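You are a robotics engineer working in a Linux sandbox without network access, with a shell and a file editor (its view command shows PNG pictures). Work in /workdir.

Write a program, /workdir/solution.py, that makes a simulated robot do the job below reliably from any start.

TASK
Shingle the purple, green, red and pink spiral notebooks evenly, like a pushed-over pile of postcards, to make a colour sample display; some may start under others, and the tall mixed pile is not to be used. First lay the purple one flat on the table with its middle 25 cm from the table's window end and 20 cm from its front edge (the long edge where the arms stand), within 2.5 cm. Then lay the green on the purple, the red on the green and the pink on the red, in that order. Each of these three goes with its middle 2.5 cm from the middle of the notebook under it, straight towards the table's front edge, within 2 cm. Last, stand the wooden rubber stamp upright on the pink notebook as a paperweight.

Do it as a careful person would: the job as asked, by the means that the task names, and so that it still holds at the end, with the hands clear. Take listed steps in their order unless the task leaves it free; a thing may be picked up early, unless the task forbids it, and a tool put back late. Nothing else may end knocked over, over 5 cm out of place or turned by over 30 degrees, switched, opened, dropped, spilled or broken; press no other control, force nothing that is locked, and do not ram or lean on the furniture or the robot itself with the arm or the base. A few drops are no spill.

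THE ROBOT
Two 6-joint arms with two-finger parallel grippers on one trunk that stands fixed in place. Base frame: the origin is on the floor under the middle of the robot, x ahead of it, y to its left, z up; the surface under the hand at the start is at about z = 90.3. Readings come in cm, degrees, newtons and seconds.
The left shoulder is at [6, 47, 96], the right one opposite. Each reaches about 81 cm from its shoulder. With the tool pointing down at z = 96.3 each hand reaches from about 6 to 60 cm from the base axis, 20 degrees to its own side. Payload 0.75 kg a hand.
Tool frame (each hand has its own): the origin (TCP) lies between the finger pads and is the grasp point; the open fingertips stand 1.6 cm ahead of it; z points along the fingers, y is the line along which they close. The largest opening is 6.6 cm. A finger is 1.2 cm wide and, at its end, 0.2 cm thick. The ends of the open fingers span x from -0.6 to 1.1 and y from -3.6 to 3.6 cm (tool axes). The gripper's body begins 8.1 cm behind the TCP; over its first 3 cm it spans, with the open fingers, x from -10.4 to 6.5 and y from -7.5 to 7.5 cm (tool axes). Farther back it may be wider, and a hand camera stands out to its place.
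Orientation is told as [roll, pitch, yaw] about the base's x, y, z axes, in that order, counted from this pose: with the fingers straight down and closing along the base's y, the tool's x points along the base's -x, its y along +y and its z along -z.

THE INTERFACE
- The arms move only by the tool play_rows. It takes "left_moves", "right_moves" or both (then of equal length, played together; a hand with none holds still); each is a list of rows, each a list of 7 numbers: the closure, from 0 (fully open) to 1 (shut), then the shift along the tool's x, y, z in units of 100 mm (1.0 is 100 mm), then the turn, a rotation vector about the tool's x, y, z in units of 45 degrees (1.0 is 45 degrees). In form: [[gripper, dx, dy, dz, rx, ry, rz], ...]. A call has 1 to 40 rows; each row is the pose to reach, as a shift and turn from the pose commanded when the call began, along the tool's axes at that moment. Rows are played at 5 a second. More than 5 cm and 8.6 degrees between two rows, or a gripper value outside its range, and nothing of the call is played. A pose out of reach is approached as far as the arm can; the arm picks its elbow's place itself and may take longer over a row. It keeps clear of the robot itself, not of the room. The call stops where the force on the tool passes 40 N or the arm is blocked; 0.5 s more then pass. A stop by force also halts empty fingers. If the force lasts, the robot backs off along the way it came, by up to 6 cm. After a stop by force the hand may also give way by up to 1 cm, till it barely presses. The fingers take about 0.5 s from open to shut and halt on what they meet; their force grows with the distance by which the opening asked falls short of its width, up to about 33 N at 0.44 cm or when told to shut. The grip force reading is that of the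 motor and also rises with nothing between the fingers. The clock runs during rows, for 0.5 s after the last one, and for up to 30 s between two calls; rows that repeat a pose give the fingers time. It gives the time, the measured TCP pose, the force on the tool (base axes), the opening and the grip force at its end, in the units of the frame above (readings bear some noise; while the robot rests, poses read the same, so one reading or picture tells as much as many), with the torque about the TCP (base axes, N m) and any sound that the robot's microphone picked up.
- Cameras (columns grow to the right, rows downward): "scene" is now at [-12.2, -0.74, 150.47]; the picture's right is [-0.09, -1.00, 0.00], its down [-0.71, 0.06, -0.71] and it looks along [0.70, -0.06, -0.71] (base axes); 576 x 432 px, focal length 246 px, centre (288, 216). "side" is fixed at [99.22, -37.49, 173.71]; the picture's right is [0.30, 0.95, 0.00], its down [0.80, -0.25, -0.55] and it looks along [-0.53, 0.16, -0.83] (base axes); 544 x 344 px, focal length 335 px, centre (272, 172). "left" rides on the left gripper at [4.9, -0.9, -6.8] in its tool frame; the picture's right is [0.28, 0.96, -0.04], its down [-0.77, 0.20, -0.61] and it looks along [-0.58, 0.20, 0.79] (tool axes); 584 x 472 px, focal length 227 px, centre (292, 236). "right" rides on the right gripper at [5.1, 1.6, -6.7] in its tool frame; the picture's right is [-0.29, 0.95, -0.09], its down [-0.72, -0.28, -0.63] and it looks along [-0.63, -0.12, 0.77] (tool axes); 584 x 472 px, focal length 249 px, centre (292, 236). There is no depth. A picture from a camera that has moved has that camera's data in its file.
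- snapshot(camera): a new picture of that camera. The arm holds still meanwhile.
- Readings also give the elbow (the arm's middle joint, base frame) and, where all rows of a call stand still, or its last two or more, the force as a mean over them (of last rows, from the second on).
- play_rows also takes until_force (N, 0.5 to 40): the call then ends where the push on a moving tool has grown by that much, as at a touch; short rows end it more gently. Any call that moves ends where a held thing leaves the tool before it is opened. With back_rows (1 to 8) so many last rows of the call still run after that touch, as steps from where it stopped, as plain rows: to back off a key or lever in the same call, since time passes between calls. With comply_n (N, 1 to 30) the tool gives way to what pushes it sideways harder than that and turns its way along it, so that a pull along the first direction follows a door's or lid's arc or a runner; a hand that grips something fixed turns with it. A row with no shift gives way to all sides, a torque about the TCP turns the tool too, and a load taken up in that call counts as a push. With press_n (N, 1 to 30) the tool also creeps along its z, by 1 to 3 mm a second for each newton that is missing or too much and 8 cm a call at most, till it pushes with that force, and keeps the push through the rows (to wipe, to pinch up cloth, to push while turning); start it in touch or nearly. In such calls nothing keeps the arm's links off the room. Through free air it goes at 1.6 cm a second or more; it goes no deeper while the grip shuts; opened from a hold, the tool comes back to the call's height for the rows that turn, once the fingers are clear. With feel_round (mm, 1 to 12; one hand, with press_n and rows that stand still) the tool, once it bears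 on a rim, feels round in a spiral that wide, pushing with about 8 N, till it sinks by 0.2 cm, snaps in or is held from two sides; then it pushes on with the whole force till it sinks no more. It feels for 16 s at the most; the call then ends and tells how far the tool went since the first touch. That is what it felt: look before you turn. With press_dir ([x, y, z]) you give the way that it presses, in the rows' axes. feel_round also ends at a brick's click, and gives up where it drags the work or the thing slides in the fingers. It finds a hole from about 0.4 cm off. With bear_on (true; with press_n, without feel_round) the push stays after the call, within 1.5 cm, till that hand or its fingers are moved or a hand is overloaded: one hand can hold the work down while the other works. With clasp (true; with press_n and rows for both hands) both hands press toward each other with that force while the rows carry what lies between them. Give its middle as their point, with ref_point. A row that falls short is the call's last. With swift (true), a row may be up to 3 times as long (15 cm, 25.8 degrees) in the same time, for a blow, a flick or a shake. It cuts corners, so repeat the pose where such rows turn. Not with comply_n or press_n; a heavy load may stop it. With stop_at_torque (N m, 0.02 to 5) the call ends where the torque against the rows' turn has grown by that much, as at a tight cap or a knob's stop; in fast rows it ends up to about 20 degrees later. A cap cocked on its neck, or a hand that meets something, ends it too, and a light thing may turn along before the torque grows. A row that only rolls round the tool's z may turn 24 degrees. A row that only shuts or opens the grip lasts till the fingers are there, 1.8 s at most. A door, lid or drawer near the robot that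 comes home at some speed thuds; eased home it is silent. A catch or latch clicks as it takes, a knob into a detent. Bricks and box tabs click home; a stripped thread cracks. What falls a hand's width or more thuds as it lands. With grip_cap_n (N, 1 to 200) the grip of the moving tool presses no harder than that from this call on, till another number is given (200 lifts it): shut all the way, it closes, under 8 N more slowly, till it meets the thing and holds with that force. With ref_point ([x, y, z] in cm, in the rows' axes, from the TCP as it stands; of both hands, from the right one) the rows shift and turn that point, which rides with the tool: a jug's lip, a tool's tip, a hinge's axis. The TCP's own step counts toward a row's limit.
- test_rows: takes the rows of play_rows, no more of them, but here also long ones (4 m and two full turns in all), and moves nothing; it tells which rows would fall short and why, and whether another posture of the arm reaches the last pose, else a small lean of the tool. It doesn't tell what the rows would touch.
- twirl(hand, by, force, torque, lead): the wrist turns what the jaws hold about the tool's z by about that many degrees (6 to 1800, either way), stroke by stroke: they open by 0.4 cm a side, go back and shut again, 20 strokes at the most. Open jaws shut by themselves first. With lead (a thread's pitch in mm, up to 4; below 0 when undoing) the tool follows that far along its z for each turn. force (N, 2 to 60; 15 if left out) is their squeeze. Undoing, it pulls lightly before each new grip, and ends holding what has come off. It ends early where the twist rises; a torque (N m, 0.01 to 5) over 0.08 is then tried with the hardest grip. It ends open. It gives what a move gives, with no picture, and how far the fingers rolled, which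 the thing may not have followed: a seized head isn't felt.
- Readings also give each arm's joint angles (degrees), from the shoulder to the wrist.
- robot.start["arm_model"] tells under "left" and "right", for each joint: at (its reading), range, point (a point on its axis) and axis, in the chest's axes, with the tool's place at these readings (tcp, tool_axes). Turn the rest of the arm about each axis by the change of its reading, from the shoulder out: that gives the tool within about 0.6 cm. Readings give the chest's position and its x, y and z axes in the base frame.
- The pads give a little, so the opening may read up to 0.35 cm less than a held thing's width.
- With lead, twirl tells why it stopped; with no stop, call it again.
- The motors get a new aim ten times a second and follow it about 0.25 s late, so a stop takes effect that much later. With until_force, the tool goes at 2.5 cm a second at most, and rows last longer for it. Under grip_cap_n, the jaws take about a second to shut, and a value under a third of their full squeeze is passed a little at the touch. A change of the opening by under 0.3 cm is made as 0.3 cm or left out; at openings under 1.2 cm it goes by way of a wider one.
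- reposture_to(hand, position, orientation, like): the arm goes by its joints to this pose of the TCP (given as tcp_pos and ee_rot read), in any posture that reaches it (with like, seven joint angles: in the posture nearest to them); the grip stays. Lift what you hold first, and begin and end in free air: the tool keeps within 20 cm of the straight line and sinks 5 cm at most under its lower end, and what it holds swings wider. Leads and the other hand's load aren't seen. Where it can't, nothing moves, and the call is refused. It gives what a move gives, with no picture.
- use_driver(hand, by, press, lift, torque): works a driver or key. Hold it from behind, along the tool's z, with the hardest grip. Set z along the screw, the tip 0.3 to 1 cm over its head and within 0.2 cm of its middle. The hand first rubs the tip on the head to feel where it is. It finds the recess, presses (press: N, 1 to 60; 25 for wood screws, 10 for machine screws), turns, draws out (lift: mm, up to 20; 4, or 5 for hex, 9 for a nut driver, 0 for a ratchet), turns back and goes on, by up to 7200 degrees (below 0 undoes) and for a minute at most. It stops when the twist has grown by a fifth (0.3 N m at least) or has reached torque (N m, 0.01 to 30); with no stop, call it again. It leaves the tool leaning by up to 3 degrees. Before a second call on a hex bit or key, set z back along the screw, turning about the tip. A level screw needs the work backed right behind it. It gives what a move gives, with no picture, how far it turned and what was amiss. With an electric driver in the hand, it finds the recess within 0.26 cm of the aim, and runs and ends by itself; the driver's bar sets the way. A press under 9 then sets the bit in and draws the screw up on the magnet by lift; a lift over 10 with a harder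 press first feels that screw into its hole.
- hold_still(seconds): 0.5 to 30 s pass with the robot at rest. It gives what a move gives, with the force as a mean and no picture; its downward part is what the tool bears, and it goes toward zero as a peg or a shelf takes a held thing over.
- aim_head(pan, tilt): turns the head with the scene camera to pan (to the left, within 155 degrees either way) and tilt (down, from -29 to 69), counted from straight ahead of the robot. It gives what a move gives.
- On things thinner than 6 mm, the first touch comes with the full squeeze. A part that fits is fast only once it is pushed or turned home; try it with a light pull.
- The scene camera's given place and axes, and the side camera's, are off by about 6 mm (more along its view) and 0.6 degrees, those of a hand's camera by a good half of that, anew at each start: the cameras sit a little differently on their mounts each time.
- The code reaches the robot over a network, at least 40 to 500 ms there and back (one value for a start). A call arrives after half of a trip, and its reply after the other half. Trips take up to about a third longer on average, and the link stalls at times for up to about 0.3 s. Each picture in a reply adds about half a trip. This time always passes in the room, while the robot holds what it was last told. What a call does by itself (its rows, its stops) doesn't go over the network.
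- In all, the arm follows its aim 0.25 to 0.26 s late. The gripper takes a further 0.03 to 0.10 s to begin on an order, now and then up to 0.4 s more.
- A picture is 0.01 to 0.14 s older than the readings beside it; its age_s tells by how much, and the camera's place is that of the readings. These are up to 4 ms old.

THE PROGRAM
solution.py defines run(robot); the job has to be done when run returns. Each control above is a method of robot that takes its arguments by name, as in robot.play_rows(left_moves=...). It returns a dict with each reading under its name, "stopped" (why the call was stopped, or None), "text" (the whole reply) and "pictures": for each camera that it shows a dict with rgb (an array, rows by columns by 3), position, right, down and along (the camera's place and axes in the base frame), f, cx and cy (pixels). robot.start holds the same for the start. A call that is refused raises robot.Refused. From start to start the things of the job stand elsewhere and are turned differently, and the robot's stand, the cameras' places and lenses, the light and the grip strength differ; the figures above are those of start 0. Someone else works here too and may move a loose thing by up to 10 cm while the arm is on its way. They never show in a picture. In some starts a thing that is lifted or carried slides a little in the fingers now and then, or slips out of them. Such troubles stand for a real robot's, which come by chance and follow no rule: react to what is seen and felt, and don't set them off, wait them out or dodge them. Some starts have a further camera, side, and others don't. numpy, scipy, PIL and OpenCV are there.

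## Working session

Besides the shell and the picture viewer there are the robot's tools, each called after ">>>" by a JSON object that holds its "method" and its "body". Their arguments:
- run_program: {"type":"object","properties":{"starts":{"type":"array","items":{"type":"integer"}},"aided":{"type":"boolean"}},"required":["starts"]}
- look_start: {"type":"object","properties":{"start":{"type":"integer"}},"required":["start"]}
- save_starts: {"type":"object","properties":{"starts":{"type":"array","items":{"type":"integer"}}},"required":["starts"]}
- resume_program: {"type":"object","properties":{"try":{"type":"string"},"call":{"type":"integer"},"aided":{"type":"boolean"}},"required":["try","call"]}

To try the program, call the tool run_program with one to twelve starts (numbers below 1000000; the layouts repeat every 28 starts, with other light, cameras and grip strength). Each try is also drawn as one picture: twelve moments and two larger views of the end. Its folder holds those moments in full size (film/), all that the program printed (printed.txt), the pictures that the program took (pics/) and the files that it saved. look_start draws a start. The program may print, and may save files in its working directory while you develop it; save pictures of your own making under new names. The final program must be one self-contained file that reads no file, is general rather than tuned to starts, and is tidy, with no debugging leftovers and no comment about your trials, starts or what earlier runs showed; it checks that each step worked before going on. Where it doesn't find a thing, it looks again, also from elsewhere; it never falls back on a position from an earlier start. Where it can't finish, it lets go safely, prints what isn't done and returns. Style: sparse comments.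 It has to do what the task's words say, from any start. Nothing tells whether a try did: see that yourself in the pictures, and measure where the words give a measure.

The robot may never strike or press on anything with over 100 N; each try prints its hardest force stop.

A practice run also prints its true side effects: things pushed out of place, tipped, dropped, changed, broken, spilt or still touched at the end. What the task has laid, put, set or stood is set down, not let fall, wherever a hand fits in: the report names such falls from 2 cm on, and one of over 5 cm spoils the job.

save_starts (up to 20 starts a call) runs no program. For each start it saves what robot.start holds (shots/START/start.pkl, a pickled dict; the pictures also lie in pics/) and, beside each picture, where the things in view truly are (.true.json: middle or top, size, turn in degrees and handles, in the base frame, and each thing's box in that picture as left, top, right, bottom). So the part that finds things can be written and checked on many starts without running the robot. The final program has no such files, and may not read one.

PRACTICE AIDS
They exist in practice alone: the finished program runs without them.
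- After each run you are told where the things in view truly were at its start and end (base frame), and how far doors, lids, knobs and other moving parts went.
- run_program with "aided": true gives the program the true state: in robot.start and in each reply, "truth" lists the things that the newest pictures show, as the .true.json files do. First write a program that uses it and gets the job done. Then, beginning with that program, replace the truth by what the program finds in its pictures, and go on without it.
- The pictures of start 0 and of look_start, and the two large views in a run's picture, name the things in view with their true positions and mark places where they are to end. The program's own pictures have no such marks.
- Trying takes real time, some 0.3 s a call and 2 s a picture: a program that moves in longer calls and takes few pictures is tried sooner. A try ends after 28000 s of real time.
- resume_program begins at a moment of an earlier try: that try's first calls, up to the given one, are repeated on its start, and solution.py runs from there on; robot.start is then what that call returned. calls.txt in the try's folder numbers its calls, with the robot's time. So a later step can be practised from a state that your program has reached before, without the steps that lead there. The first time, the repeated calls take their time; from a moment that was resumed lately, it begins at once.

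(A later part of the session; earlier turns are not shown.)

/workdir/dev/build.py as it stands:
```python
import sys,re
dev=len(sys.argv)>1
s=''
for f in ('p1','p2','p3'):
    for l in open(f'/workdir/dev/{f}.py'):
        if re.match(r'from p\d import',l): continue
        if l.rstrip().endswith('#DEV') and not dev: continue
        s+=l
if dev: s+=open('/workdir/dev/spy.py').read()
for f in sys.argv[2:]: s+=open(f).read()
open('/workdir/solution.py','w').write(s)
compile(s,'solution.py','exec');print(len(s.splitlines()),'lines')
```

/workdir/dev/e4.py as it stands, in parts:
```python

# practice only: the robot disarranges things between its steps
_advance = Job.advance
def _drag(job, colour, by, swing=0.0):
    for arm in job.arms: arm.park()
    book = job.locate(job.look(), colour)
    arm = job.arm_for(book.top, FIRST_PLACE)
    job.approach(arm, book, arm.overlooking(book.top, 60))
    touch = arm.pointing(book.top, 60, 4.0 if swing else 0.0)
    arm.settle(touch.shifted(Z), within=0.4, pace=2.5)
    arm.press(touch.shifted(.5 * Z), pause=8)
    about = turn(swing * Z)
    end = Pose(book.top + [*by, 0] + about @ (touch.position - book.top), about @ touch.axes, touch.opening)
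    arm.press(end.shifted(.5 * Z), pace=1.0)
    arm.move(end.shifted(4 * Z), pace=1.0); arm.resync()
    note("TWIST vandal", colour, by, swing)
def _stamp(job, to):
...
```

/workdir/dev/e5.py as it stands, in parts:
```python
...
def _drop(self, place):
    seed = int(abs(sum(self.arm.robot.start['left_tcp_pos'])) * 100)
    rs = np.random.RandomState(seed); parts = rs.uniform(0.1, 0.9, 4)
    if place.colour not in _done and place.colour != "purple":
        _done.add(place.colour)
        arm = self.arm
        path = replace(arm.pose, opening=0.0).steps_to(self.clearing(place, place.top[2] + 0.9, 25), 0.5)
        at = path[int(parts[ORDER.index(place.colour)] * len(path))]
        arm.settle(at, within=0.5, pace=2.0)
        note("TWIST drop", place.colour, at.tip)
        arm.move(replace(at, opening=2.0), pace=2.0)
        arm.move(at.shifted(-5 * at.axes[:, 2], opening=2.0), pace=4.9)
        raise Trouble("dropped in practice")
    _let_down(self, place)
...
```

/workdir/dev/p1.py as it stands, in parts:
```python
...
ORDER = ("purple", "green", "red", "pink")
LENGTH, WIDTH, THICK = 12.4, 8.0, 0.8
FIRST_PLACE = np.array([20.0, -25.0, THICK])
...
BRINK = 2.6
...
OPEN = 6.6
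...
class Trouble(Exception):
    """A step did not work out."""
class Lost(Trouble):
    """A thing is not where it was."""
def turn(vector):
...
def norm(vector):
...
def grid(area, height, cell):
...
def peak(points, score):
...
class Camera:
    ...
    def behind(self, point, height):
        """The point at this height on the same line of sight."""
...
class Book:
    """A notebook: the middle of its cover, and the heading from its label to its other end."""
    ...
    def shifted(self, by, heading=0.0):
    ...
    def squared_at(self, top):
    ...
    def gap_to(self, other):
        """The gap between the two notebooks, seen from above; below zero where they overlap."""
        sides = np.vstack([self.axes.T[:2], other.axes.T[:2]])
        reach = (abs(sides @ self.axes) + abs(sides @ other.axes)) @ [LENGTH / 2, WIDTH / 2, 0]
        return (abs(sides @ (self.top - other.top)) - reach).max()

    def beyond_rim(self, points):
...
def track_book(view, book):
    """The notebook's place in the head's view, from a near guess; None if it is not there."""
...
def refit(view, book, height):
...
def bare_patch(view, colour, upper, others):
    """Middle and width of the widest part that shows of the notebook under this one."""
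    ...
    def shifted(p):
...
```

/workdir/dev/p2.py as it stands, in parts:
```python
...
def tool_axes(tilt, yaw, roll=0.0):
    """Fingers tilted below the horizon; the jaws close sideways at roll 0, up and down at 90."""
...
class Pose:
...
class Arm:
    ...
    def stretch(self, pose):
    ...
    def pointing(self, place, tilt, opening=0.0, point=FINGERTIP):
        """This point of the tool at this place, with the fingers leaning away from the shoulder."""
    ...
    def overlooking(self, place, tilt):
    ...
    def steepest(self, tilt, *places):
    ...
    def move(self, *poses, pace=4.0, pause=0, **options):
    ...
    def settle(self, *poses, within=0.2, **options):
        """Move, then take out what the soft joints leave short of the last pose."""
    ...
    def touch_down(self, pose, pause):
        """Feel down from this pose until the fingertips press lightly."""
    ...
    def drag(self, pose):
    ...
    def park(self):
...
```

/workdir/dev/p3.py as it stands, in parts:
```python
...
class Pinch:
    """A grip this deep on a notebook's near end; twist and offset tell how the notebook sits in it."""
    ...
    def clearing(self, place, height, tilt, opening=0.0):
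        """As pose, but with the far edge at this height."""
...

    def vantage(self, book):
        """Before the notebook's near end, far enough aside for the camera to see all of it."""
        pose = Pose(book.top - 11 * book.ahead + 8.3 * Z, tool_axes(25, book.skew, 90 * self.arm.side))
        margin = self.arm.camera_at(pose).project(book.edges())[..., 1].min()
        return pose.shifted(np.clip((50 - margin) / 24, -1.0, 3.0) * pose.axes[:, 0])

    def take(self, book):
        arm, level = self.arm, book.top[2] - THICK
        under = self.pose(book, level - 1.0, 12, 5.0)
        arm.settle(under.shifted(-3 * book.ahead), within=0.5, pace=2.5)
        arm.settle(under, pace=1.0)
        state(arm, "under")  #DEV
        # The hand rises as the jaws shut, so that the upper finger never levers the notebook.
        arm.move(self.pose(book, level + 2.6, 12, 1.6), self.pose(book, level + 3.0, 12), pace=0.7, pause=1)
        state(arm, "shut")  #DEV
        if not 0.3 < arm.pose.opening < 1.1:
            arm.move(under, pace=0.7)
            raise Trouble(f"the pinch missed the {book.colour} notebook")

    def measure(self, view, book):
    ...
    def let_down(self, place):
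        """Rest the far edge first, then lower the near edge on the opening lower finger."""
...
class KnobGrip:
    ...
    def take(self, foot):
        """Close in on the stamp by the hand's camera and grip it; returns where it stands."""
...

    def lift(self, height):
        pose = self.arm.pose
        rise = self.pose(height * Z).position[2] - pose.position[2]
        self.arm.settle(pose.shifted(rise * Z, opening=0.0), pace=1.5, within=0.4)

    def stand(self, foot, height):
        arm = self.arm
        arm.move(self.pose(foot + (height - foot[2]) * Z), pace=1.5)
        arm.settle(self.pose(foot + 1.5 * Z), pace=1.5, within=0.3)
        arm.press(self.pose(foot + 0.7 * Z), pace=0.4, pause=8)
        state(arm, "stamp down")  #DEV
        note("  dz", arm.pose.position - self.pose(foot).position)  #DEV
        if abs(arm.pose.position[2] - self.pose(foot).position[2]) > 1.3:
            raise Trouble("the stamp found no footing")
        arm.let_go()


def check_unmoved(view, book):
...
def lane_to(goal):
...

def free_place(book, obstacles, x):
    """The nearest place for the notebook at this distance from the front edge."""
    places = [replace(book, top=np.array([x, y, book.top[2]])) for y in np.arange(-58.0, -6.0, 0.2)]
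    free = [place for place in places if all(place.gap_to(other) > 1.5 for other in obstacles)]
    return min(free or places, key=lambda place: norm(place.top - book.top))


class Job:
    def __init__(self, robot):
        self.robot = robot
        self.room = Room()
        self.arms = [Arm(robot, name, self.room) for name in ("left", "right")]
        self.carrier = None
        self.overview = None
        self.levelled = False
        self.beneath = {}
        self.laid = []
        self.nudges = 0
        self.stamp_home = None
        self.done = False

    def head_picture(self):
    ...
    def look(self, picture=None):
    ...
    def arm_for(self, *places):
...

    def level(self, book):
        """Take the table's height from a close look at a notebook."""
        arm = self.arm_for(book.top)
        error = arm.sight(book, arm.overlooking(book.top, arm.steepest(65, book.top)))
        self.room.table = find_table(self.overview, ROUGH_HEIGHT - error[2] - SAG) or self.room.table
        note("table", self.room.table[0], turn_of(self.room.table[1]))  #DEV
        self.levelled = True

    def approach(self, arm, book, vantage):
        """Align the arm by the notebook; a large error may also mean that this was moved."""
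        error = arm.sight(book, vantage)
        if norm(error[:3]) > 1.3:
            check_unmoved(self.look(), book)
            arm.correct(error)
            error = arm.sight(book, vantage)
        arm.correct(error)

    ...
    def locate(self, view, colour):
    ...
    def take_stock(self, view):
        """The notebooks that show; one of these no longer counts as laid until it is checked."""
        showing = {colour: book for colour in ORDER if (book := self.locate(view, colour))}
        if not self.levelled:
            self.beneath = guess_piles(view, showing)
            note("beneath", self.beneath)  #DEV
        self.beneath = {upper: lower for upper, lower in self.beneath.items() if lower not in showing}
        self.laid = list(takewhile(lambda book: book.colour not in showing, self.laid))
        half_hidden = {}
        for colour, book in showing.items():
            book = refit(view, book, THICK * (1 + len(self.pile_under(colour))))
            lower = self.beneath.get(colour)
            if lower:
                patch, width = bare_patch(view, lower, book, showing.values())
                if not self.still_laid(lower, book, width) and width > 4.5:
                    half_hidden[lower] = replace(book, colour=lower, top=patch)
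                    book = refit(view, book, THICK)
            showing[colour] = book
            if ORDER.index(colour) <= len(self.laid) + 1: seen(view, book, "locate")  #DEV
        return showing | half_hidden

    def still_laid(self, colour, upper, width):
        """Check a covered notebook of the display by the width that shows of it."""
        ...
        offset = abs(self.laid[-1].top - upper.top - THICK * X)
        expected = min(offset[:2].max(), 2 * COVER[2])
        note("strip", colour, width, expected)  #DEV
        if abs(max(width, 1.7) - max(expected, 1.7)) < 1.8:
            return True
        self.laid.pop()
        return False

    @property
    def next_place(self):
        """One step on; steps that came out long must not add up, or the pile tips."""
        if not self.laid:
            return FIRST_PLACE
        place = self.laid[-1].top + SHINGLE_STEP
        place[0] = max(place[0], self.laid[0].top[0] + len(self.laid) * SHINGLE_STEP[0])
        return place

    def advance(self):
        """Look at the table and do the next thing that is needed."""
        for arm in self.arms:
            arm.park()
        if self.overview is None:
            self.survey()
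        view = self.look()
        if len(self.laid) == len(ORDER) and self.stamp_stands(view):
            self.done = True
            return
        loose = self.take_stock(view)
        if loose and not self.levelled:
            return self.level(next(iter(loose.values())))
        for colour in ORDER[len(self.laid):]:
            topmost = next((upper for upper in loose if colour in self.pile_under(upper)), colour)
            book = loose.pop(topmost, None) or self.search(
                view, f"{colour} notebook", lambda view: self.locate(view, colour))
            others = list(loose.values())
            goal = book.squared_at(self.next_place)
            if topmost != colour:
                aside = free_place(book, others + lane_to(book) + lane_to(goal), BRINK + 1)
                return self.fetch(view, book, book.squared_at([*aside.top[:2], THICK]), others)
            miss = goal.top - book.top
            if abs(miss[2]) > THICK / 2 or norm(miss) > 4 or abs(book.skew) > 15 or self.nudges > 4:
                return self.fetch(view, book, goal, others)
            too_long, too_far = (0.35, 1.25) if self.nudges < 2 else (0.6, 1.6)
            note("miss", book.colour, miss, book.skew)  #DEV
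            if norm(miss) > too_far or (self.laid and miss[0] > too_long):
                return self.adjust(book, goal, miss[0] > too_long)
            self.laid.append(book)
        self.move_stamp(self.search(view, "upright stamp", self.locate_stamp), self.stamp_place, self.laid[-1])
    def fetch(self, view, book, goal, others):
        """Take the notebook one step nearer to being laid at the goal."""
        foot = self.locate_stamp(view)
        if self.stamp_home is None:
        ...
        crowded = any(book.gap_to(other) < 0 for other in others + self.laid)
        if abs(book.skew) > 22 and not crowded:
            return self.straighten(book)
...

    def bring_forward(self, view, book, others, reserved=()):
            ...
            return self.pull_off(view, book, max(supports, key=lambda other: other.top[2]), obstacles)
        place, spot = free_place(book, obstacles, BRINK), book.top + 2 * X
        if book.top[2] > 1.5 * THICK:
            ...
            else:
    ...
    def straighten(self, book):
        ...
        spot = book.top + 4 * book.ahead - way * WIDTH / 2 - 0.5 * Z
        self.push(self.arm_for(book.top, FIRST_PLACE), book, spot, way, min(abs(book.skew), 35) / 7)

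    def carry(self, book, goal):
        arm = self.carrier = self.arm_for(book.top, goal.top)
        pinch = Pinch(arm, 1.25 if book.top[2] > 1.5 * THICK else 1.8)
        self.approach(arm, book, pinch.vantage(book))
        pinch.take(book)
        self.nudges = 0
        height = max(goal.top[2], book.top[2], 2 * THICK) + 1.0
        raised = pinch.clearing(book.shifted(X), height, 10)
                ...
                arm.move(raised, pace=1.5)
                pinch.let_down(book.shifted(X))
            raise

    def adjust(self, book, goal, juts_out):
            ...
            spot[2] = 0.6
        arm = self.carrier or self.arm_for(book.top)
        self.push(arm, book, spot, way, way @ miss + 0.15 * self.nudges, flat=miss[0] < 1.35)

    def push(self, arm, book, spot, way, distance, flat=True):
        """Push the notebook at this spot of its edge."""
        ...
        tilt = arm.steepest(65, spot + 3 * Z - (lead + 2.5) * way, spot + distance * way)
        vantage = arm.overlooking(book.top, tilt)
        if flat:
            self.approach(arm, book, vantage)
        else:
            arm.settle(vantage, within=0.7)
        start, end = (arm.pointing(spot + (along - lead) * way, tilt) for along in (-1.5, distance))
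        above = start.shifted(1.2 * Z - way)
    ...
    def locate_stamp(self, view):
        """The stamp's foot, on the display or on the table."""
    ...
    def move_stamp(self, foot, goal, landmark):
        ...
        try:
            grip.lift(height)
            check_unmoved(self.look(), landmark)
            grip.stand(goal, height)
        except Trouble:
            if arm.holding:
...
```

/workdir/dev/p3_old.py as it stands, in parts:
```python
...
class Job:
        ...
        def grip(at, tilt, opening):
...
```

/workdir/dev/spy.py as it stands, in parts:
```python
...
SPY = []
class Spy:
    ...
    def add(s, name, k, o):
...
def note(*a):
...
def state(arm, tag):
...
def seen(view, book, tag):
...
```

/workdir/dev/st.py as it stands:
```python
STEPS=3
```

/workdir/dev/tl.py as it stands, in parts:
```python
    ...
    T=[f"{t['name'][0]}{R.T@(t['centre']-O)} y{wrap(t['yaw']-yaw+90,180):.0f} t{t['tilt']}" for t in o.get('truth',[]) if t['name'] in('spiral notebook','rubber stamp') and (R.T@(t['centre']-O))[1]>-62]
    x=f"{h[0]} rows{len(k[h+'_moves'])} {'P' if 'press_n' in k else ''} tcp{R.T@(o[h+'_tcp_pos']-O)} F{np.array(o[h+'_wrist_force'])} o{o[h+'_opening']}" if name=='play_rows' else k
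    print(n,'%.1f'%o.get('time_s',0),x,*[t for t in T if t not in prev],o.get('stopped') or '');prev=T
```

```bash
cd /workdir/dev; cp p1.py p1_d.py; cp p2.py p2_d.py; cp p3.py p3_d.py; python3 - <<'E'
def edit(f,pairs):
    s=open(f).read()
    for a,b in pairs:
        if isinstance(a,tuple):
            i=s.index(a[0]);j=s.index(a[1],i);s=s[:i]+b+s[j:]
        else:
            assert s.count(a)==1,a
            s=s.replace(a,b)
    open(f,'w').write(s)
open('ed.py','w').write('''def edit(f,pairs):
    s=open(f).read()
    for a,b in pairs:
        if isinstance(a,tuple):
            assert s.count(a[0])==1,a
            i=s.index(a[0]);j=s.index(a[1],i);s=s[:i]+b+s[j:]
        else:
            assert s.count(a)==1,a
            s=s.replace(a,b)
    open(f,'w').write(s)
''')
edit('p1.py',[
('''    @property
    def axes(self):
        return turn(self.slope''','''    @property
    def brink(self):
        """How near the front edge the middle must lie for a finger to get underneath."""
        return np.interp(abs(self.skew), [65, 90], [BRINK, 1.2])

    @property
    def axes(self):
        return turn(self.slope'''),
('''        return (abs(sides @ (self.top - other.top)) - reach).max()
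''','''        return (abs((self.top - other.top) @ sides.T) - reach).max(axis=-1)

    def spot_near(self, point, inset):
        half = np.array([LENGTH / 2 - inset, WIDTH / 2 - inset, 0])
        return self.top + self.axes @ np.clip((point - self.top) @ self.axes, -half, half)
'''),
])
edit('p3.py',[
('''    def vantage(self, book):
        """Before the notebook's near end, far enough aside for the camera to see all of it."""
        pose = Pose(book.top - 11 * book.ahead + 8.3 * Z, tool_axes(25, book.skew, 90 * self.arm.side))
''','''    def vantage(self, book, yaw):
        """Before the notebook, far enough aside for the camera to see all of it."""
        pose = Pose(book.top + turn(yaw * Z) @ [-11, 0, 8.3], tool_axes(25, yaw, 90 * self.arm.side))
'''),
('''            arm.move(under, pace=0.7)
            raise Trouble(f"the pinch missed the {book.colour} notebook")
''','''            self.put_back(book)
            raise Trouble(f"the pinch missed the {book.colour} notebook")

    def put_back(self, place):
        """Let go of a notebook whose near end stands out over the front edge."""
        arm, level = self.arm, place.top[2] - THICK
        under = self.pose(place, level - 1.0, 12, 5.0)
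        arm.settle(self.pose(place, level + 3.3, 12), pace=1.0, within=0.4)
        arm.settle(self.pose(place, level + 2.6, 12, 1.6), under, pace=0.5, within=0.4)
        arm.move(under.shifted(-5 * place.ahead), pace=1.0)
'''),
(('def free_place(book','class Job'),'''def clearance(book, tops, obstacles):
    """The least gap to the obstacles, up to 2 cm, with the notebook at each of these points."""
    gaps = [replace(book, top=tops).gap_to(other) for other in obstacles]
    return np.min([*gaps, np.full(tops.shape[:-1], 2.0)], axis=0)


def free_places(book, obstacles):
    """The points along the front edge where the notebook has room."""
    tops = np.array([[book.brink, y, book.top[2]] for y in np.arange(-58.0, -6.0, 0.2)])
    gaps = clearance(book, tops, obstacles)
    return tops[gaps >= min(1.5, gaps.max())]


def next_stop(book, obstacles, places):
    """The best of these places to slide the notebook to, or a stop on the way round to it."""
    def cost(start, end):
        squeeze = np.maximum(1.5 - clearance(book, np.linspace(start, end, 16), obstacles), 0)
        return np.linalg.norm(end - start, axis=-1) * (1 + 10 * squeeze.mean(axis=0))

    stops = grid((BRINK + 0.5, 36.0, -56.0, -6.0), book.top[2], 2.0).reshape(-1, 1, 3)
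    direct = cost(book.top, places)
    roundabout = (cost(book.top, stops) + cost(stops, places[::5])).min(axis=1)
    return peak(places, -direct) if direct.min() < roundabout.min() + 3 else peak(stops, -roundabout)


def way_off(book, obstacles):
    """The shortest move along or across the notebook that gets it clear and keeps it on the table."""
    moves = np.r_[-18:-1:0.5, 1:18:0.5][:, None, None] * book.axes.T[:2]
    ends = book.top + moves
    safe = (ends[..., 0] > min(book.top[0] - 0.5, 7)) & (ends[..., 1] < max(book.top[1] + 0.5, -7))
    score = 5 * clearance(book, ends, obstacles) - np.linalg.norm(moves, axis=2) - 0.3 * moves[..., 0]
    return peak(moves[safe], score[safe])


'''),
('''        self.nudges = 0
        self.stamp_home''','''        self.nudges = 0
        self.pushed = False
        self.missed = None
        self.stamp_home'''),
('''    def approach(self, arm, book, vantage):
        """Align the arm by the notebook; a large error may also mean that this was moved."""
''','''    def approach(self, arm, book, vantage, flat=True):
        """Align the arm by a notebook that lies flat; a large error may also mean that this was moved."""
        if not flat:
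            return arm.settle(vantage, within=0.7)
'''),
('''                if not self.still_laid(lower, book, width) and width > 4.5:
''','''                untidy = width > (4.5 if patch[0] > book.top[0] + 5 else 2.2) or colour == self.missed
                if not self.still_laid(lower, book, width) and untidy:
'''),
('''            return self.level(next(iter(loose.values())))
''','''            return self.level(list(loose.values()))
'''),
('''    def level(self, book):
        """Take the table's height from a close look at a notebook."""
''','''    def level(self, books):
        """Take the table's height from a close look at a notebook that lies clear of the others."""
        book = max(books, key=lambda book: clearance(book, book.top, set(books) - {book}))
'''),
('''                aside = free_place(book, others + lane_to(book) + lane_to(goal), BRINK + 1)
                return self.fetch(view, book, book.squared_at([*aside.top[:2], THICK]), others)
''','''                aside = next_stop(book, [], free_places(book, others + lane_to(book) + lane_to(goal)))
                return self.fetch(view, book, book.squared_at([BRINK + 1, aside[1], THICK]), others)
'''),
(('''        if abs(book.skew) > 22 and not crowded''','''    def carry(self'''),'''        if crowded or book.top[0] > book.brink + 0.9:
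            return self.bring_forward(view, book, others)
        if abs(book.skew) > 15:
            return self.straighten(book)
        self.carry(book, goal)

    def bring_forward(self, view, book, others, reserved=()):
        """Slide the notebook towards the nearest free stretch of the front edge."""
        books, foot = others + self.laid, self.locate_stamp(view)
        obstacles = books if foot is None else [*books, Book("wood", foot, 0.0, False)]
        supports = [other for other in books if book.gap_to(other) < 0.7]
        if supports:
            return self.part(view, book, max(supports, key=lambda other: other.top[2]), obstacles)
        way = next_stop(book, obstacles, free_places(book, [*obstacles, *reserved])) - book.top
        spot = book.top + min(2.0, book.top[0] + way[0]) * X
        if book.top[2] > 1.5 * THICK:
            # Go in short strokes while it is not sure that the lower notebook comes along.
            patch, width = bare_patch(view, self.beneath[book.colour], book, others)
            note("patch", patch, width)  #DEV
            if width > 2.0:
                spot = patch
            else:
                way /= int(norm(way) / (4.2 - max(width, 1.0))) + 1
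        self.slide(self.arm_for(book.top, FIRST_PLACE), book, spot, way)

    def slide(self, arm, book, spot, way, flat=True):
        """Press on this spot and draw the notebook along."""
        note("slide", book.colour, spot, way)  #DEV
        tilt = arm.steepest(65, spot, spot + way)
        self.approach(arm, book, arm.overlooking(book.top, tilt), flat)
        touch = arm.pointing(spot + 0.5 * Z, tilt)
        arm.touch_down(touch, pause=8 if flat else 25)
        view = self.look()
        found = track_book(view, book)
        seen(view, found or book, "track" if found else "track LOST")  #DEV
        if found is None:
            raise Lost(f"the {book.colour} notebook is not under the fingers")
        arm.drag(touch.shifted(book.top + way - found.top))

    def part(self, view, book, support, obstacles):
        """Get a notebook off one that it may lean on: push its high end and draw its low end by turns."""
        arm = self.carrier or self.arm_for(book.top, FIRST_PLACE)
        book = refit(view, book, THICK + support.top[2] / 2)
        way = way_off(book, obstacles)
        self.pushed, self.missed = not self.pushed, None
        note("PART", self.pushed, book.top, book.skew, way)  #DEV
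        if self.pushed:
            direction = way / norm(way)
            spot = book.spot_near(support.top - 20 * direction, 1.5) - 2.5 * direction
            spot[2] = support.top[2] + 0.5
            self.push(arm, book, spot, direction, norm(way) + 1, flat=False)
        else:
            spot = view.camera.behind(book.spot_near(2 * book.top - support.top, 2.5), 2 * THICK)
            spot[0] = max(spot[0], 2.0)
            self.slide(arm, book, spot, way, flat=False)

    def straighten(self, book):
        """Pinch a notebook that lies askew by its near corner and swing it round its middle."""
        arm, yaw = self.arm_for(book.top), np.clip(book.skew / 2, -22, 22)
        pinch, ahead = Pinch(arm, 1.4), turn(yaw * Z) @ X
        # The pinch is led by where a notebook would lie that is square to the fingers.
        offset = book.spot_near(book.top - 9 * ahead, pinch.depth) + (LENGTH / 2 - pinch.depth) * ahead - book.top
        before = replace(book, top=book.top + offset, heading=yaw)
        after = replace(book, top=[BRINK + 0.3, *book.top[1:]] + turn(-2 * yaw * Z) @ offset, heading=-yaw)
        self.approach(arm, book, pinch.vantage(book, yaw))
        self.pick_up(pinch, before)
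        height = max(len(self.laid), 2) * THICK + 1.0
        arm.move(*(pinch.clearing(place, height, 12) for place in (before, after)), pace=1.0)
        state(arm, "SWUNG")  #DEV
        pinch.put_back(after)

    def pick_up(self, pinch, book):
        self.missed = book.colour
        pinch.take(book)
        self.missed, self.nudges = None, 0

'''),
('''        self.approach(arm, book, pinch.vantage(book))
        pinch.take(book)
        self.nudges = 0
''','''        self.approach(arm, book, pinch.vantage(book, book.skew))
        self.pick_up(pinch, book)
'''),
('''        if not self.laid:
            return self.slide(book, goal, book.top)
        miss = goal.top - book.top
''','''        arm, miss = self.carrier or self.arm_for(book.top), goal.top - book.top
        if not self.laid:
            return self.slide(arm, book, book.top, miss)
'''),
('''        arm = self.carrier or self.arm_for(book.top)
        self.push(''','''        self.push('''),
('''        vantage = arm.overlooking(book.top, tilt)
        if flat:
            self.approach(arm, book, vantage)
        else:
            arm.settle(vantage, within=0.7)
''','''        self.approach(arm, book, arm.overlooking(book.top, tilt), flat)
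'''),
(('''    def lift(self, height):''','''        arm.settle(self.pose(foot + 1.5'''),'''    def hover(self, foot, height):
        """Lift the stamp to this height and bring it over this place."""
        arm, pose = self.arm, self.pose(foot + (height - foot[2]) * Z)
        rise = pose.position[2] - arm.pose.position[2]
        arm.settle(arm.pose.shifted(rise * Z, opening=0.0), pace=1.5, within=0.4)
        arm.move(pose, pace=1.5)

    def stand(self, foot):
        arm = self.arm
'''),
('''            grip.lift(height)
            check_unmoved(self.look(), landmark)
            grip.stand(goal, height)
''','''            grip.hover(goal, height)
            check_unmoved(self.look(), landmark)
            grip.stand(goal)
'''),
('''                grip.lift(height)
                grip.stand(foot, height)
''','''                grip.hover(foot, height)
                grip.stand(foot)
'''),
])
edit('p3.py',[("book.top + min(2.0, book.top[0] + way[0]) * X","book.top + 2 * X")])
E
echo "STEPS=20" > st.py; python3 build.py; python3 lint.py; python3 build.py dev st.py res.py r519.py; cat ev.sh
```

```text
1200 lines
undefined set()
unused {'run'}
attrs set()
long []
1353 lines
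#!/bin/bash
# ev.sh run start from to [extra]: compact story
grep -E "truth|TWIST|SOUND|LOST|TROUBLE|NUDGED${5:+|$5}" /workdir/runs/$(printf %03d $1)_start$2/notes.txt | awk -v a=$3 -v b=$4 '$1>=a && $1<=b' | tr -s ' ' | sed -E 's/^([0-9]+) [0-9]+s (truth )?/\1 /; s/\[ /[/g; s/ \]/]/g; s/ t0//g; s/ F \[.*//; s/ (left|right) tip//; s/ \[[01]\.[0-9]* [01]\.[0-9]* [01]\.[0-9]* [01]\.[0-9 .]*\] err.*//; s/([0-9]\.[0-9])[0-9]/\1/g' | cut -c1-95 | paste -sd'|'
```

>>> {"method": "resume_program", "body": {"try": "027_start519", "call": 213, "aided": true}}

```text
start 519: the program crashed; ended at 344 s after 6 calls; force stops 0; side effects: none; picture: runs/032_start519/film.png
truly, at the start (base frame, cm): spiral notebook middle [37.2, -17.6, 90.9], turned -86.0 degrees; packing table window end top [52.1, -3.3, 89.7], turned -86.0 degrees; spiral notebook middle [38.7, -17.5, 90.1], turned -86.0 degrees; spiral notebook middle [35.1, 9.3, 90.9], turned -86.0 degrees; spiral notebook middle [36.6, 9.7, 90.1], turned -86.0 degrees; rubber stamp middle [64.9, -15.7, 93.6], turned 79.0 degrees; notebook cover middle [37.2, -17.5, 91.3], turned to -0.0 degrees (shut 0.0, open 185.0); notebook cover middle [35.1, 9.4, 91.3], turned to -0.0 degrees (shut 0.0, open 185.0); notebook cover middle [38.7, -17.4, 90.5], turned to -0.0 degrees (shut 0.0, open 185.0); notebook cover middle [36.6, 9.6, 90.5], turned to -0.0 degrees (shut 0.0, open 185.0); tape reel middle [44.4, -50.5, 97.1], turned to 0.1 degrees (shut 0.0, open 360.0); tape dispenser middle [42.4, -50.6, 94.3], turned -86.0 degrees; ink pad middle [66.4, 3.5, 90.5], turned -111.0 degrees; wire nippers middle [67.5, -37.9, 90.2], turned -89.0 degrees
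truly, at the end (base frame, cm): spiral notebook middle [44.2, -4.0, 90.1], turned -84.0 degrees; packing table window end top [52.1, -3.3, 89.7], turned -86.0 degrees; spiral notebook middle [41.7, -4.2, 90.9], turned -84.0 degrees; spiral notebook middle [45.6, -8.4, 91.5], turned -141.0 degrees; spiral notebook middle [27.9, 6.1, 90.1], turned -85.0 degrees; rubber stamp middle [64.9, -15.7, 93.6], turned 79.0 degrees; tape end middle [39.1, -50.8, 100.3], its own corners [[34.6, -50.0, 98.6], [34.8, -52.4, 98.6], [43.5, -51.7, 102.3], [43.3, -49.3, 102.3]], 100% lying open; tape reel middle [44.4, -50.5, 97.1], turned to 0.1 degrees (shut 0.0, open 360.0); tape dispenser middle [42.4, -50.6, 94.3], turned -86.0 degrees; notebook cover middle [28.0, 5.9, 90.5], turned to -0.0 degrees (shut 0.0, open 185.0); notebook cover middle [45.8, -8.4, 91.9], turned to -0.0 degrees (shut 0.0, open 185.0); notebook cover middle [65.6, -51.7, 94.5], turned to -0.0 degrees (shut 0.0, open 185.0); wrapping film sheet middle [43.1, -74.5, 89.8], its own corners [[29.7, -58.2, 89.8], [30.8, -91.6, 89.8], [56.4, -90.8, 89.8], [55.3, -57.4, 89.8]], 100% lying open; spiral notebook middle [65.6, -51.5, 94.1], turned -79.0 degrees; wrapping film sheet middle [43.2, -74.6, 89.8], its own corners [[29.7, -58.4, 89.8], [31.1, -91.8, 89.8], [56.6, -90.8, 89.8], [55.3, -57.4, 89.8]], 100% lying open; notebook cover middle [41.7, -4.0, 91.3], turned to -0.0 degrees (shut 0.0, open 185.0)
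truly, parts that move: notebook cover turns from 0 (shut) to 185 (open) degrees: -0 at the start, -0 to -0 on the way, -0 at the end; notebook cover turns from 0 (shut) to 185 (open) degrees: -0 at the start, -0 to -0 on the way, -0 at the end; notebook cover turns from 0 (shut) to 185 (open) degrees: -0 at the start, -0 to -0 on the way, -0 at the end; notebook cover turns from 0 (shut) to 185 (open) degrees: -0 at the start, -0 to -0 on the way, -0 at the end; tape reel turns from 0 (shut) to 360 (open) degrees: 0.1 at the start, 0.1 to 0.1 on the way, 0.1 at the end; notebook cover turns from 0 (shut) to 185 (open) degrees: -0 at the start, -0 to -0 on the way, -0 at the end; notebook cover turns from 0 (shut) to 185 (open) degrees: -0 at the start, -0 to -0 on the way, -0 at the end; notebook cover turns from 0 (shut) to 185 (open) degrees: -0 at the start, -0 to -0 on the way, -0 at the end
Traceback (most recent call last):
  File "solution.py", line 1229, in run
    job = Job(robot)
  File "solution.py", line 1344, in init
    job.level(job.locate(job.look(), "pink"))
    ~~~~~~~~~^^^^^^^^^^^^^^^^^^^^^^^^^^^^^^^^
  File "solution.py", line 922, in level
    book = max(books, key=lambda book: clearance(book, book.top, set(books) - {book}))
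TypeError: 'Book' object is not iterable
```

```bash
cd /workdir/dev; cat > lg.sh <<'E'
#!/bin/bash
# lg.sh rundir-prefix [from] [extra regex]
for d in /workdir/runs/$1*; do echo "== $(basename $d)"; grep -E "truth|PART|slide|SWUNG|TROUBLE|LOST|NUDGED|SOUND|STOPPED|TWIST${3:+|$3}" $d/notes.txt | awk -v f=${2:-0} '$1>=f' | sed -E 's/ [0-9]+s +/ /; s/ +/ /g; s/\[ /[/g; s/ F \[.*\] open/ o/' | cut -c1-140; done
E
chmod +x lg.sh; ./lg.sh 032 0 "unmoved"
```

```text
== 032_start519
2 truth s[20.1 -25.1 0.4] y2 t0 s[17.6 -25.1 1.2] y2 t0 s[21.1 -29.6 1.8] y-55 t11 s[4.6 -13.9 0.4] y1 t0 r[39.9 -38.3 3.9] y-15 t0
```

```bash
cd /workdir/dev; sed -i 's/job.level(job.locate(job.look(), "pink"))/job.level([job.locate(job.look(), "pink")])/' r519.py; python3 build.py dev st.py res.py r519.py
```

```text
1353 lines
```

>>> {"method": "resume_program", "body": {"try": "027_start519", "call": 213, "aided": true}}

```text
start 519: the program ran to its end; ended at 579 s after 167 calls; force stops 0; side effects: none; picture: runs/033_start519/film.png
truly, at the start (base frame, cm): spiral notebook middle [37.2, -17.6, 90.9], turned -86.0 degrees; packing table window end top [52.1, -3.3, 89.7], turned -86.0 degrees; spiral notebook middle [38.7, -17.5, 90.1], turned -86.0 degrees; spiral notebook middle [35.1, 9.3, 90.9], turned -86.0 degrees; spiral notebook middle [36.6, 9.7, 90.1], turned -86.0 degrees; rubber stamp middle [64.9, -15.7, 93.6], turned 79.0 degrees; notebook cover middle [37.2, -17.5, 91.3], turned to -0.0 degrees (shut 0.0, open 185.0); notebook cover middle [35.1, 9.4, 91.3], turned to -0.0 degrees (shut 0.0, open 185.0); notebook cover middle [38.7, -17.4, 90.5], turned to -0.0 degrees (shut 0.0, open 185.0); notebook cover middle [36.6, 9.6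, 90.5], turned to -0.0 degrees (shut 0.0, open 185.0); tape reel middle [44.4, -50.5, 97.1], turned to 0.1 degrees (shut 0.0, open 360.0); tape dispenser middle [42.4, -50.6, 94.3], turned -86.0 degrees; ink pad middle [66.4, 3.5, 90.5], turned -111.0 degrees; wire nippers middle [67.5, -37.9, 90.2], turned -89.0 degrees
truly, at the end (base frame, cm): spiral notebook middle [44.2, -4.0, 90.1], turned -84.0 degrees; packing table window end top [52.1, -3.3, 89.7], turned -86.0 degrees; spiral notebook middle [41.7, -4.2, 90.9], turned -84.0 degrees; spiral notebook middle [39.4, -4.5, 91.7], turned -85.0 degrees; spiral notebook middle [36.7, -4.4, 92.5], turned -83.0 degrees; rubber stamp middle [38.9, -4.8, 96.8], turned 102.0 degrees; tape end middle [39.1, -50.8, 100.3], its own corners [[34.6, -50.0, 98.6], [34.8, -52.4, 98.6], [43.5, -51.7, 102.3], [43.3, -49.3, 102.3]], 100% lying open; tape reel middle [44.4, -50.5, 97.1], turned to 0.1 degrees (shut 0.0, open 360.0); tape dispenser middle [42.4, -50.6, 94.3], turned -86.0 degrees; notebook cover middle [36.7, -4.6, 92.9], turned to -0.0 degrees (shut 0.0, open 185.0); notebook cover middle [39.3, -4.3, 92.1], turned to -0.0 degrees (shut 0.0, open 185.0); notebook cover middle [41.7, -4.0, 91.3], turned to -0.0 degrees (shut 0.0, open 185.0); notebook cover middle [65.6, -51.7, 94.5], turned to -0.0 degrees (shut 0.0, open 185.0); spiral notebook middle [65.6, -51.5, 94.1], turned -79.0 degrees; wrapping film sheet middle [43.1, -74.5, 89.8], its own corners [[29.7, -58.2, 89.8], [30.8, -91.6, 89.8], [56.4, -90.8, 89.8], [55.3, -57.4, 89.8]], 100% lying open; wrapping film sheet middle [43.2, -74.6, 89.8], its own corners [[29.7, -58.4, 89.8], [31.1, -91.8, 89.8], [56.6, -90.8, 89.8], [55.3, -57.4, 89.8]],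 100% lying open
truly, parts that move: notebook cover turns from 0 (shut) to 185 (open) degrees: -0 at the start, -0 to -0 on the way, -0 at the end; notebook cover turns from 0 (shut) to 185 (open) degrees: -0 at the start, -0 to -0 on the way, -0 at the end; notebook cover turns from 0 (shut) to 185 (open) degrees: -0 at the start, -0 to -0 on the way, -0 at the end; notebook cover turns from 0 (shut) to 185 (open) degrees: -0 at the start, -0 to -0 on the way, -0 at the end; tape reel turns from 0 (shut) to 360 (open) degrees: 0.1 at the start, 0.1 to 0.1 on the way, 0.1 at the end; notebook cover turns from 0 (shut) to 185 (open) degrees: -0 at the start, -0 to -0 on the way, -0 at the end; notebook cover turns from 0 (shut) to 185 (open) degrees: -0 at the start, -0 to -0 on the way, -0 at the end; notebook cover turns from 0 (shut) to 185 (open) degrees: -0 at the start, -0 to -0 on the way, -0 at the end
Done.
```

```bash
cd /workdir/dev; ./lg.sh 033 0 "unmoved|align"
```

```text
== 033_start519
2 truth s[20.1 -25.1 0.4] y2 t0 s[17.6 -25.1 1.2] y2 t0 s[21.1 -29.6 1.8] y-55 t11 s[4.6 -13.9 0.4] y1 t0 r[39.9 -38.3 3.9] y-15 t0
5 align left pink [-0.4 -0.89 -0.06 -2.38 1.84 1.33] [1. 1. 1. 1.] drift 2.36
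9 align right pink [0.37 -0.35 -0.75 -0.12 0.22 0.55] [1. 1. 1. 1.] drift 0.14
12 PART True [21.48 -30.24 1.6 ] -61.55 [-12.75 -6.91 -0. ]
56 NUDGED right tip [11.16 -30.47 2.21] o 0.0
64 truth s[18.7 -33.8 1.1] y-9 t9
64 PART False [18.73 -33.97 1.6 ] -8.78 [-0.38 -2.47 -0. ]
64 slide red [21.08 -35.85 1.6 ] [-0.38 -2.47 -0. ]
72 truth s[17.9 -35.5 0.4] y-8 t0
72 slide red [19.96 -35.53 0.8 ] [-15.36 -1.47 0. ]
75 align right red [0.53 -0.15 0.18 -0.19 0.6 0.23] [1. 1. 1. 1. 1. 1. 1. 1.] drift -1.46
82 truth s[2.6 -37.7 0.4] y-9 t0
85 align right red [0.67 -0.49 0.32 0.43 -0.59 -0.39] [1. 1. 1. 1. 1. 1. 1. 1.] drift -0.81
92 truth s[3.9 -25.4 6.2] y-1 t10
92 unmoved green [17.48 -25.12 1.6 ] 1.1 [1. 1. 1. 1.] err [0.02 0.01 -0. ] -0.7
104 truth s[15.1 -25.4 2. ] y1 t0
104 slide pink [6.65 -14.06 0.8 ] [-2.05 0.06 0. ]
107 align right pink [-0.42 0.4 -0.22 -0.03 -0.04 -0.25] [1. 1. 1. 1.] drift -0.85
114 truth s[2.7 -14.3 0.4] y-0 t0
117 align right pink [0.3 -0.17 0.15 0.03 -0.12 -0.09] [1. 1. 1. 1.] drift -1.69
124 truth s[3.6 -25. 6.9] y1 t9
124 unmoved red [15.11 -25.27 2.4 ] 0.86 [1. 1. 1. 1.] err [-0.03 0.09 0. ] 0.06
136 truth s[12.5 -25.1 2.8] y3 t0
139 align right pink [0.19 0.09 0.04 0.29 0.24 0.28] [1. 1. 1. 1.] drift -2.2
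156 truth r[14.4 -26.4 9.7] y8 t2
156 unmoved pink [12.65 -25.32 3.2 ] 2.62 [1. 1. 1. 1.] err [0.19 -0.25 0. ] -0.18
164 truth r[14.7 -25.5 7.1] y8 t0
```

```bash
cd /workdir/dev; python3 - <<'E'
from ed import edit
edit('p3.py',[("                pinch.let_down(book.shifted(X))\n","                pinch.put_back(book)\n")])
E
cat > e6.py <<'E'


# practice only: lay each notebook far off and askew once
MOST_STEPS, MOST_SETBACKS = 80, 12
_carry, _check = Job.carry, check_unmoved
_done, _cried = {}, set()
def _stand_ins(book, yaw, top, swing):
    ahead = turn(yaw * Z) @ X
    offset = book.spot_near(book.top - 6 * ahead, 1.4) + (LENGTH / 2 - 1.4) * ahead - book.top
    return replace(book, top=book.top + offset, heading=yaw), replace(book, top=top + turn(swing * Z) @ offset, heading=yaw + swing)
def _bad(job, book, goal):
    if book.colour in _done or goal.top[0] < 8 or book.colour not in VICTIMS:
        return _carry(job, book, goal)
    seed = int(abs(sum(job.robot.start['left_tcp_pos'])) * 100) + ORDER.index(book.colour) + SALT
    rnd = np.random.RandomState(seed); _done[book.colour] = 1
    top = goal.top + turn(rnd.uniform(0, 360) * Z) @ X * rnd.uniform(4, 10)
    top[0] = np.clip(top[0], 8, 23)
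    want = rnd.choice([-1, 1]) * rnd.uniform(15, 80)
    piled = book.top[2] > 1.2
    arm = job.arm_for(book.top); pinch = Pinch(arm, 1.4)
    if abs(want) > 40 and not piled:
        y = -np.sign(want) * 20
        before, after = _stand_ins(book, y, np.array([2.7, *book.top[1:]]), -2 * y)
        job.approach(arm, book, pinch.vantage(book, y)); pinch.take(before)
        arm.move(*(pinch.clearing(p, 3.4, 12) for p in (before, after)), pace=1.0); pinch.put_back(after); arm.park()
        book = job.locate(job.look(), book.colour)
    arm = job.carrier = job.arm_for(book.top, top); pinch = Pinch(arm, 1.4)
    rest = np.clip((want - book.skew) / 2, -22, 22)
    y0, y1 = (0 if piled else -rest), (np.clip(2 * rest, -35, 35) if piled else rest)
    for _ in range(12):
        before, after = _stand_ins(book, y0, top, y1 - y0)
        if arm.stretch(pinch.pose(before, 0, 12)) > 58.5: y0 += 4 * -arm.side
        if arm.stretch(pinch.pose(after, 5, 25)) > 58.5: y1 += 4 * -arm.side
    job.approach(arm, book, pinch.vantage(book, y0)); pinch.take(before)
    h = max(goal.top[2], 1.6) + 1.5
    arm.settle(pinch.clearing(before, h, 10), within=0.6, pace=1.5)
    arm.move(pinch.clearing(after, h + 1, 22), pace=1.5)
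    job.beneath.pop(book.colour, None)
    if job.laid: job.beneath[book.colour] = job.laid[-1].colour
    level = top[2] - THICK
    arm.settle(pinch.clearing(after, level + 1.2, 25), pace=1.0, within=0.4)
    low = pinch.pose(after, max(level + 0.8, 1.8), 45, OPEN)
    arm.move(pinch.clearing(after, level + 0.8, 25, 1.6), low, pace=0.35)
    arm.move(low.shifted(-4 * after.ahead), pace=0.5); arm.move(low.shifted(-6 * after.ahead + 4 * Z))
    note("TWIST vandal", book.colour, top, book.skew + y1 - y0)
Job.carry = _bad
def check_unmoved(view, book):
    held = any(SPY[-1].log[-2][2].get(n + "_opening", 9) < 3.5 for n in ("left", "right"))
    if CRY and held and book.colour not in _cried:
        _cried.add(book.colour); raise Lost("practice")
    _check(view, book)
E
printf 'SALT=0\nCRY=False\nVICTIMS=ORDER\n' > st.py; python3 build.py dev st.py e6.py
```

```text
1376 lines
```

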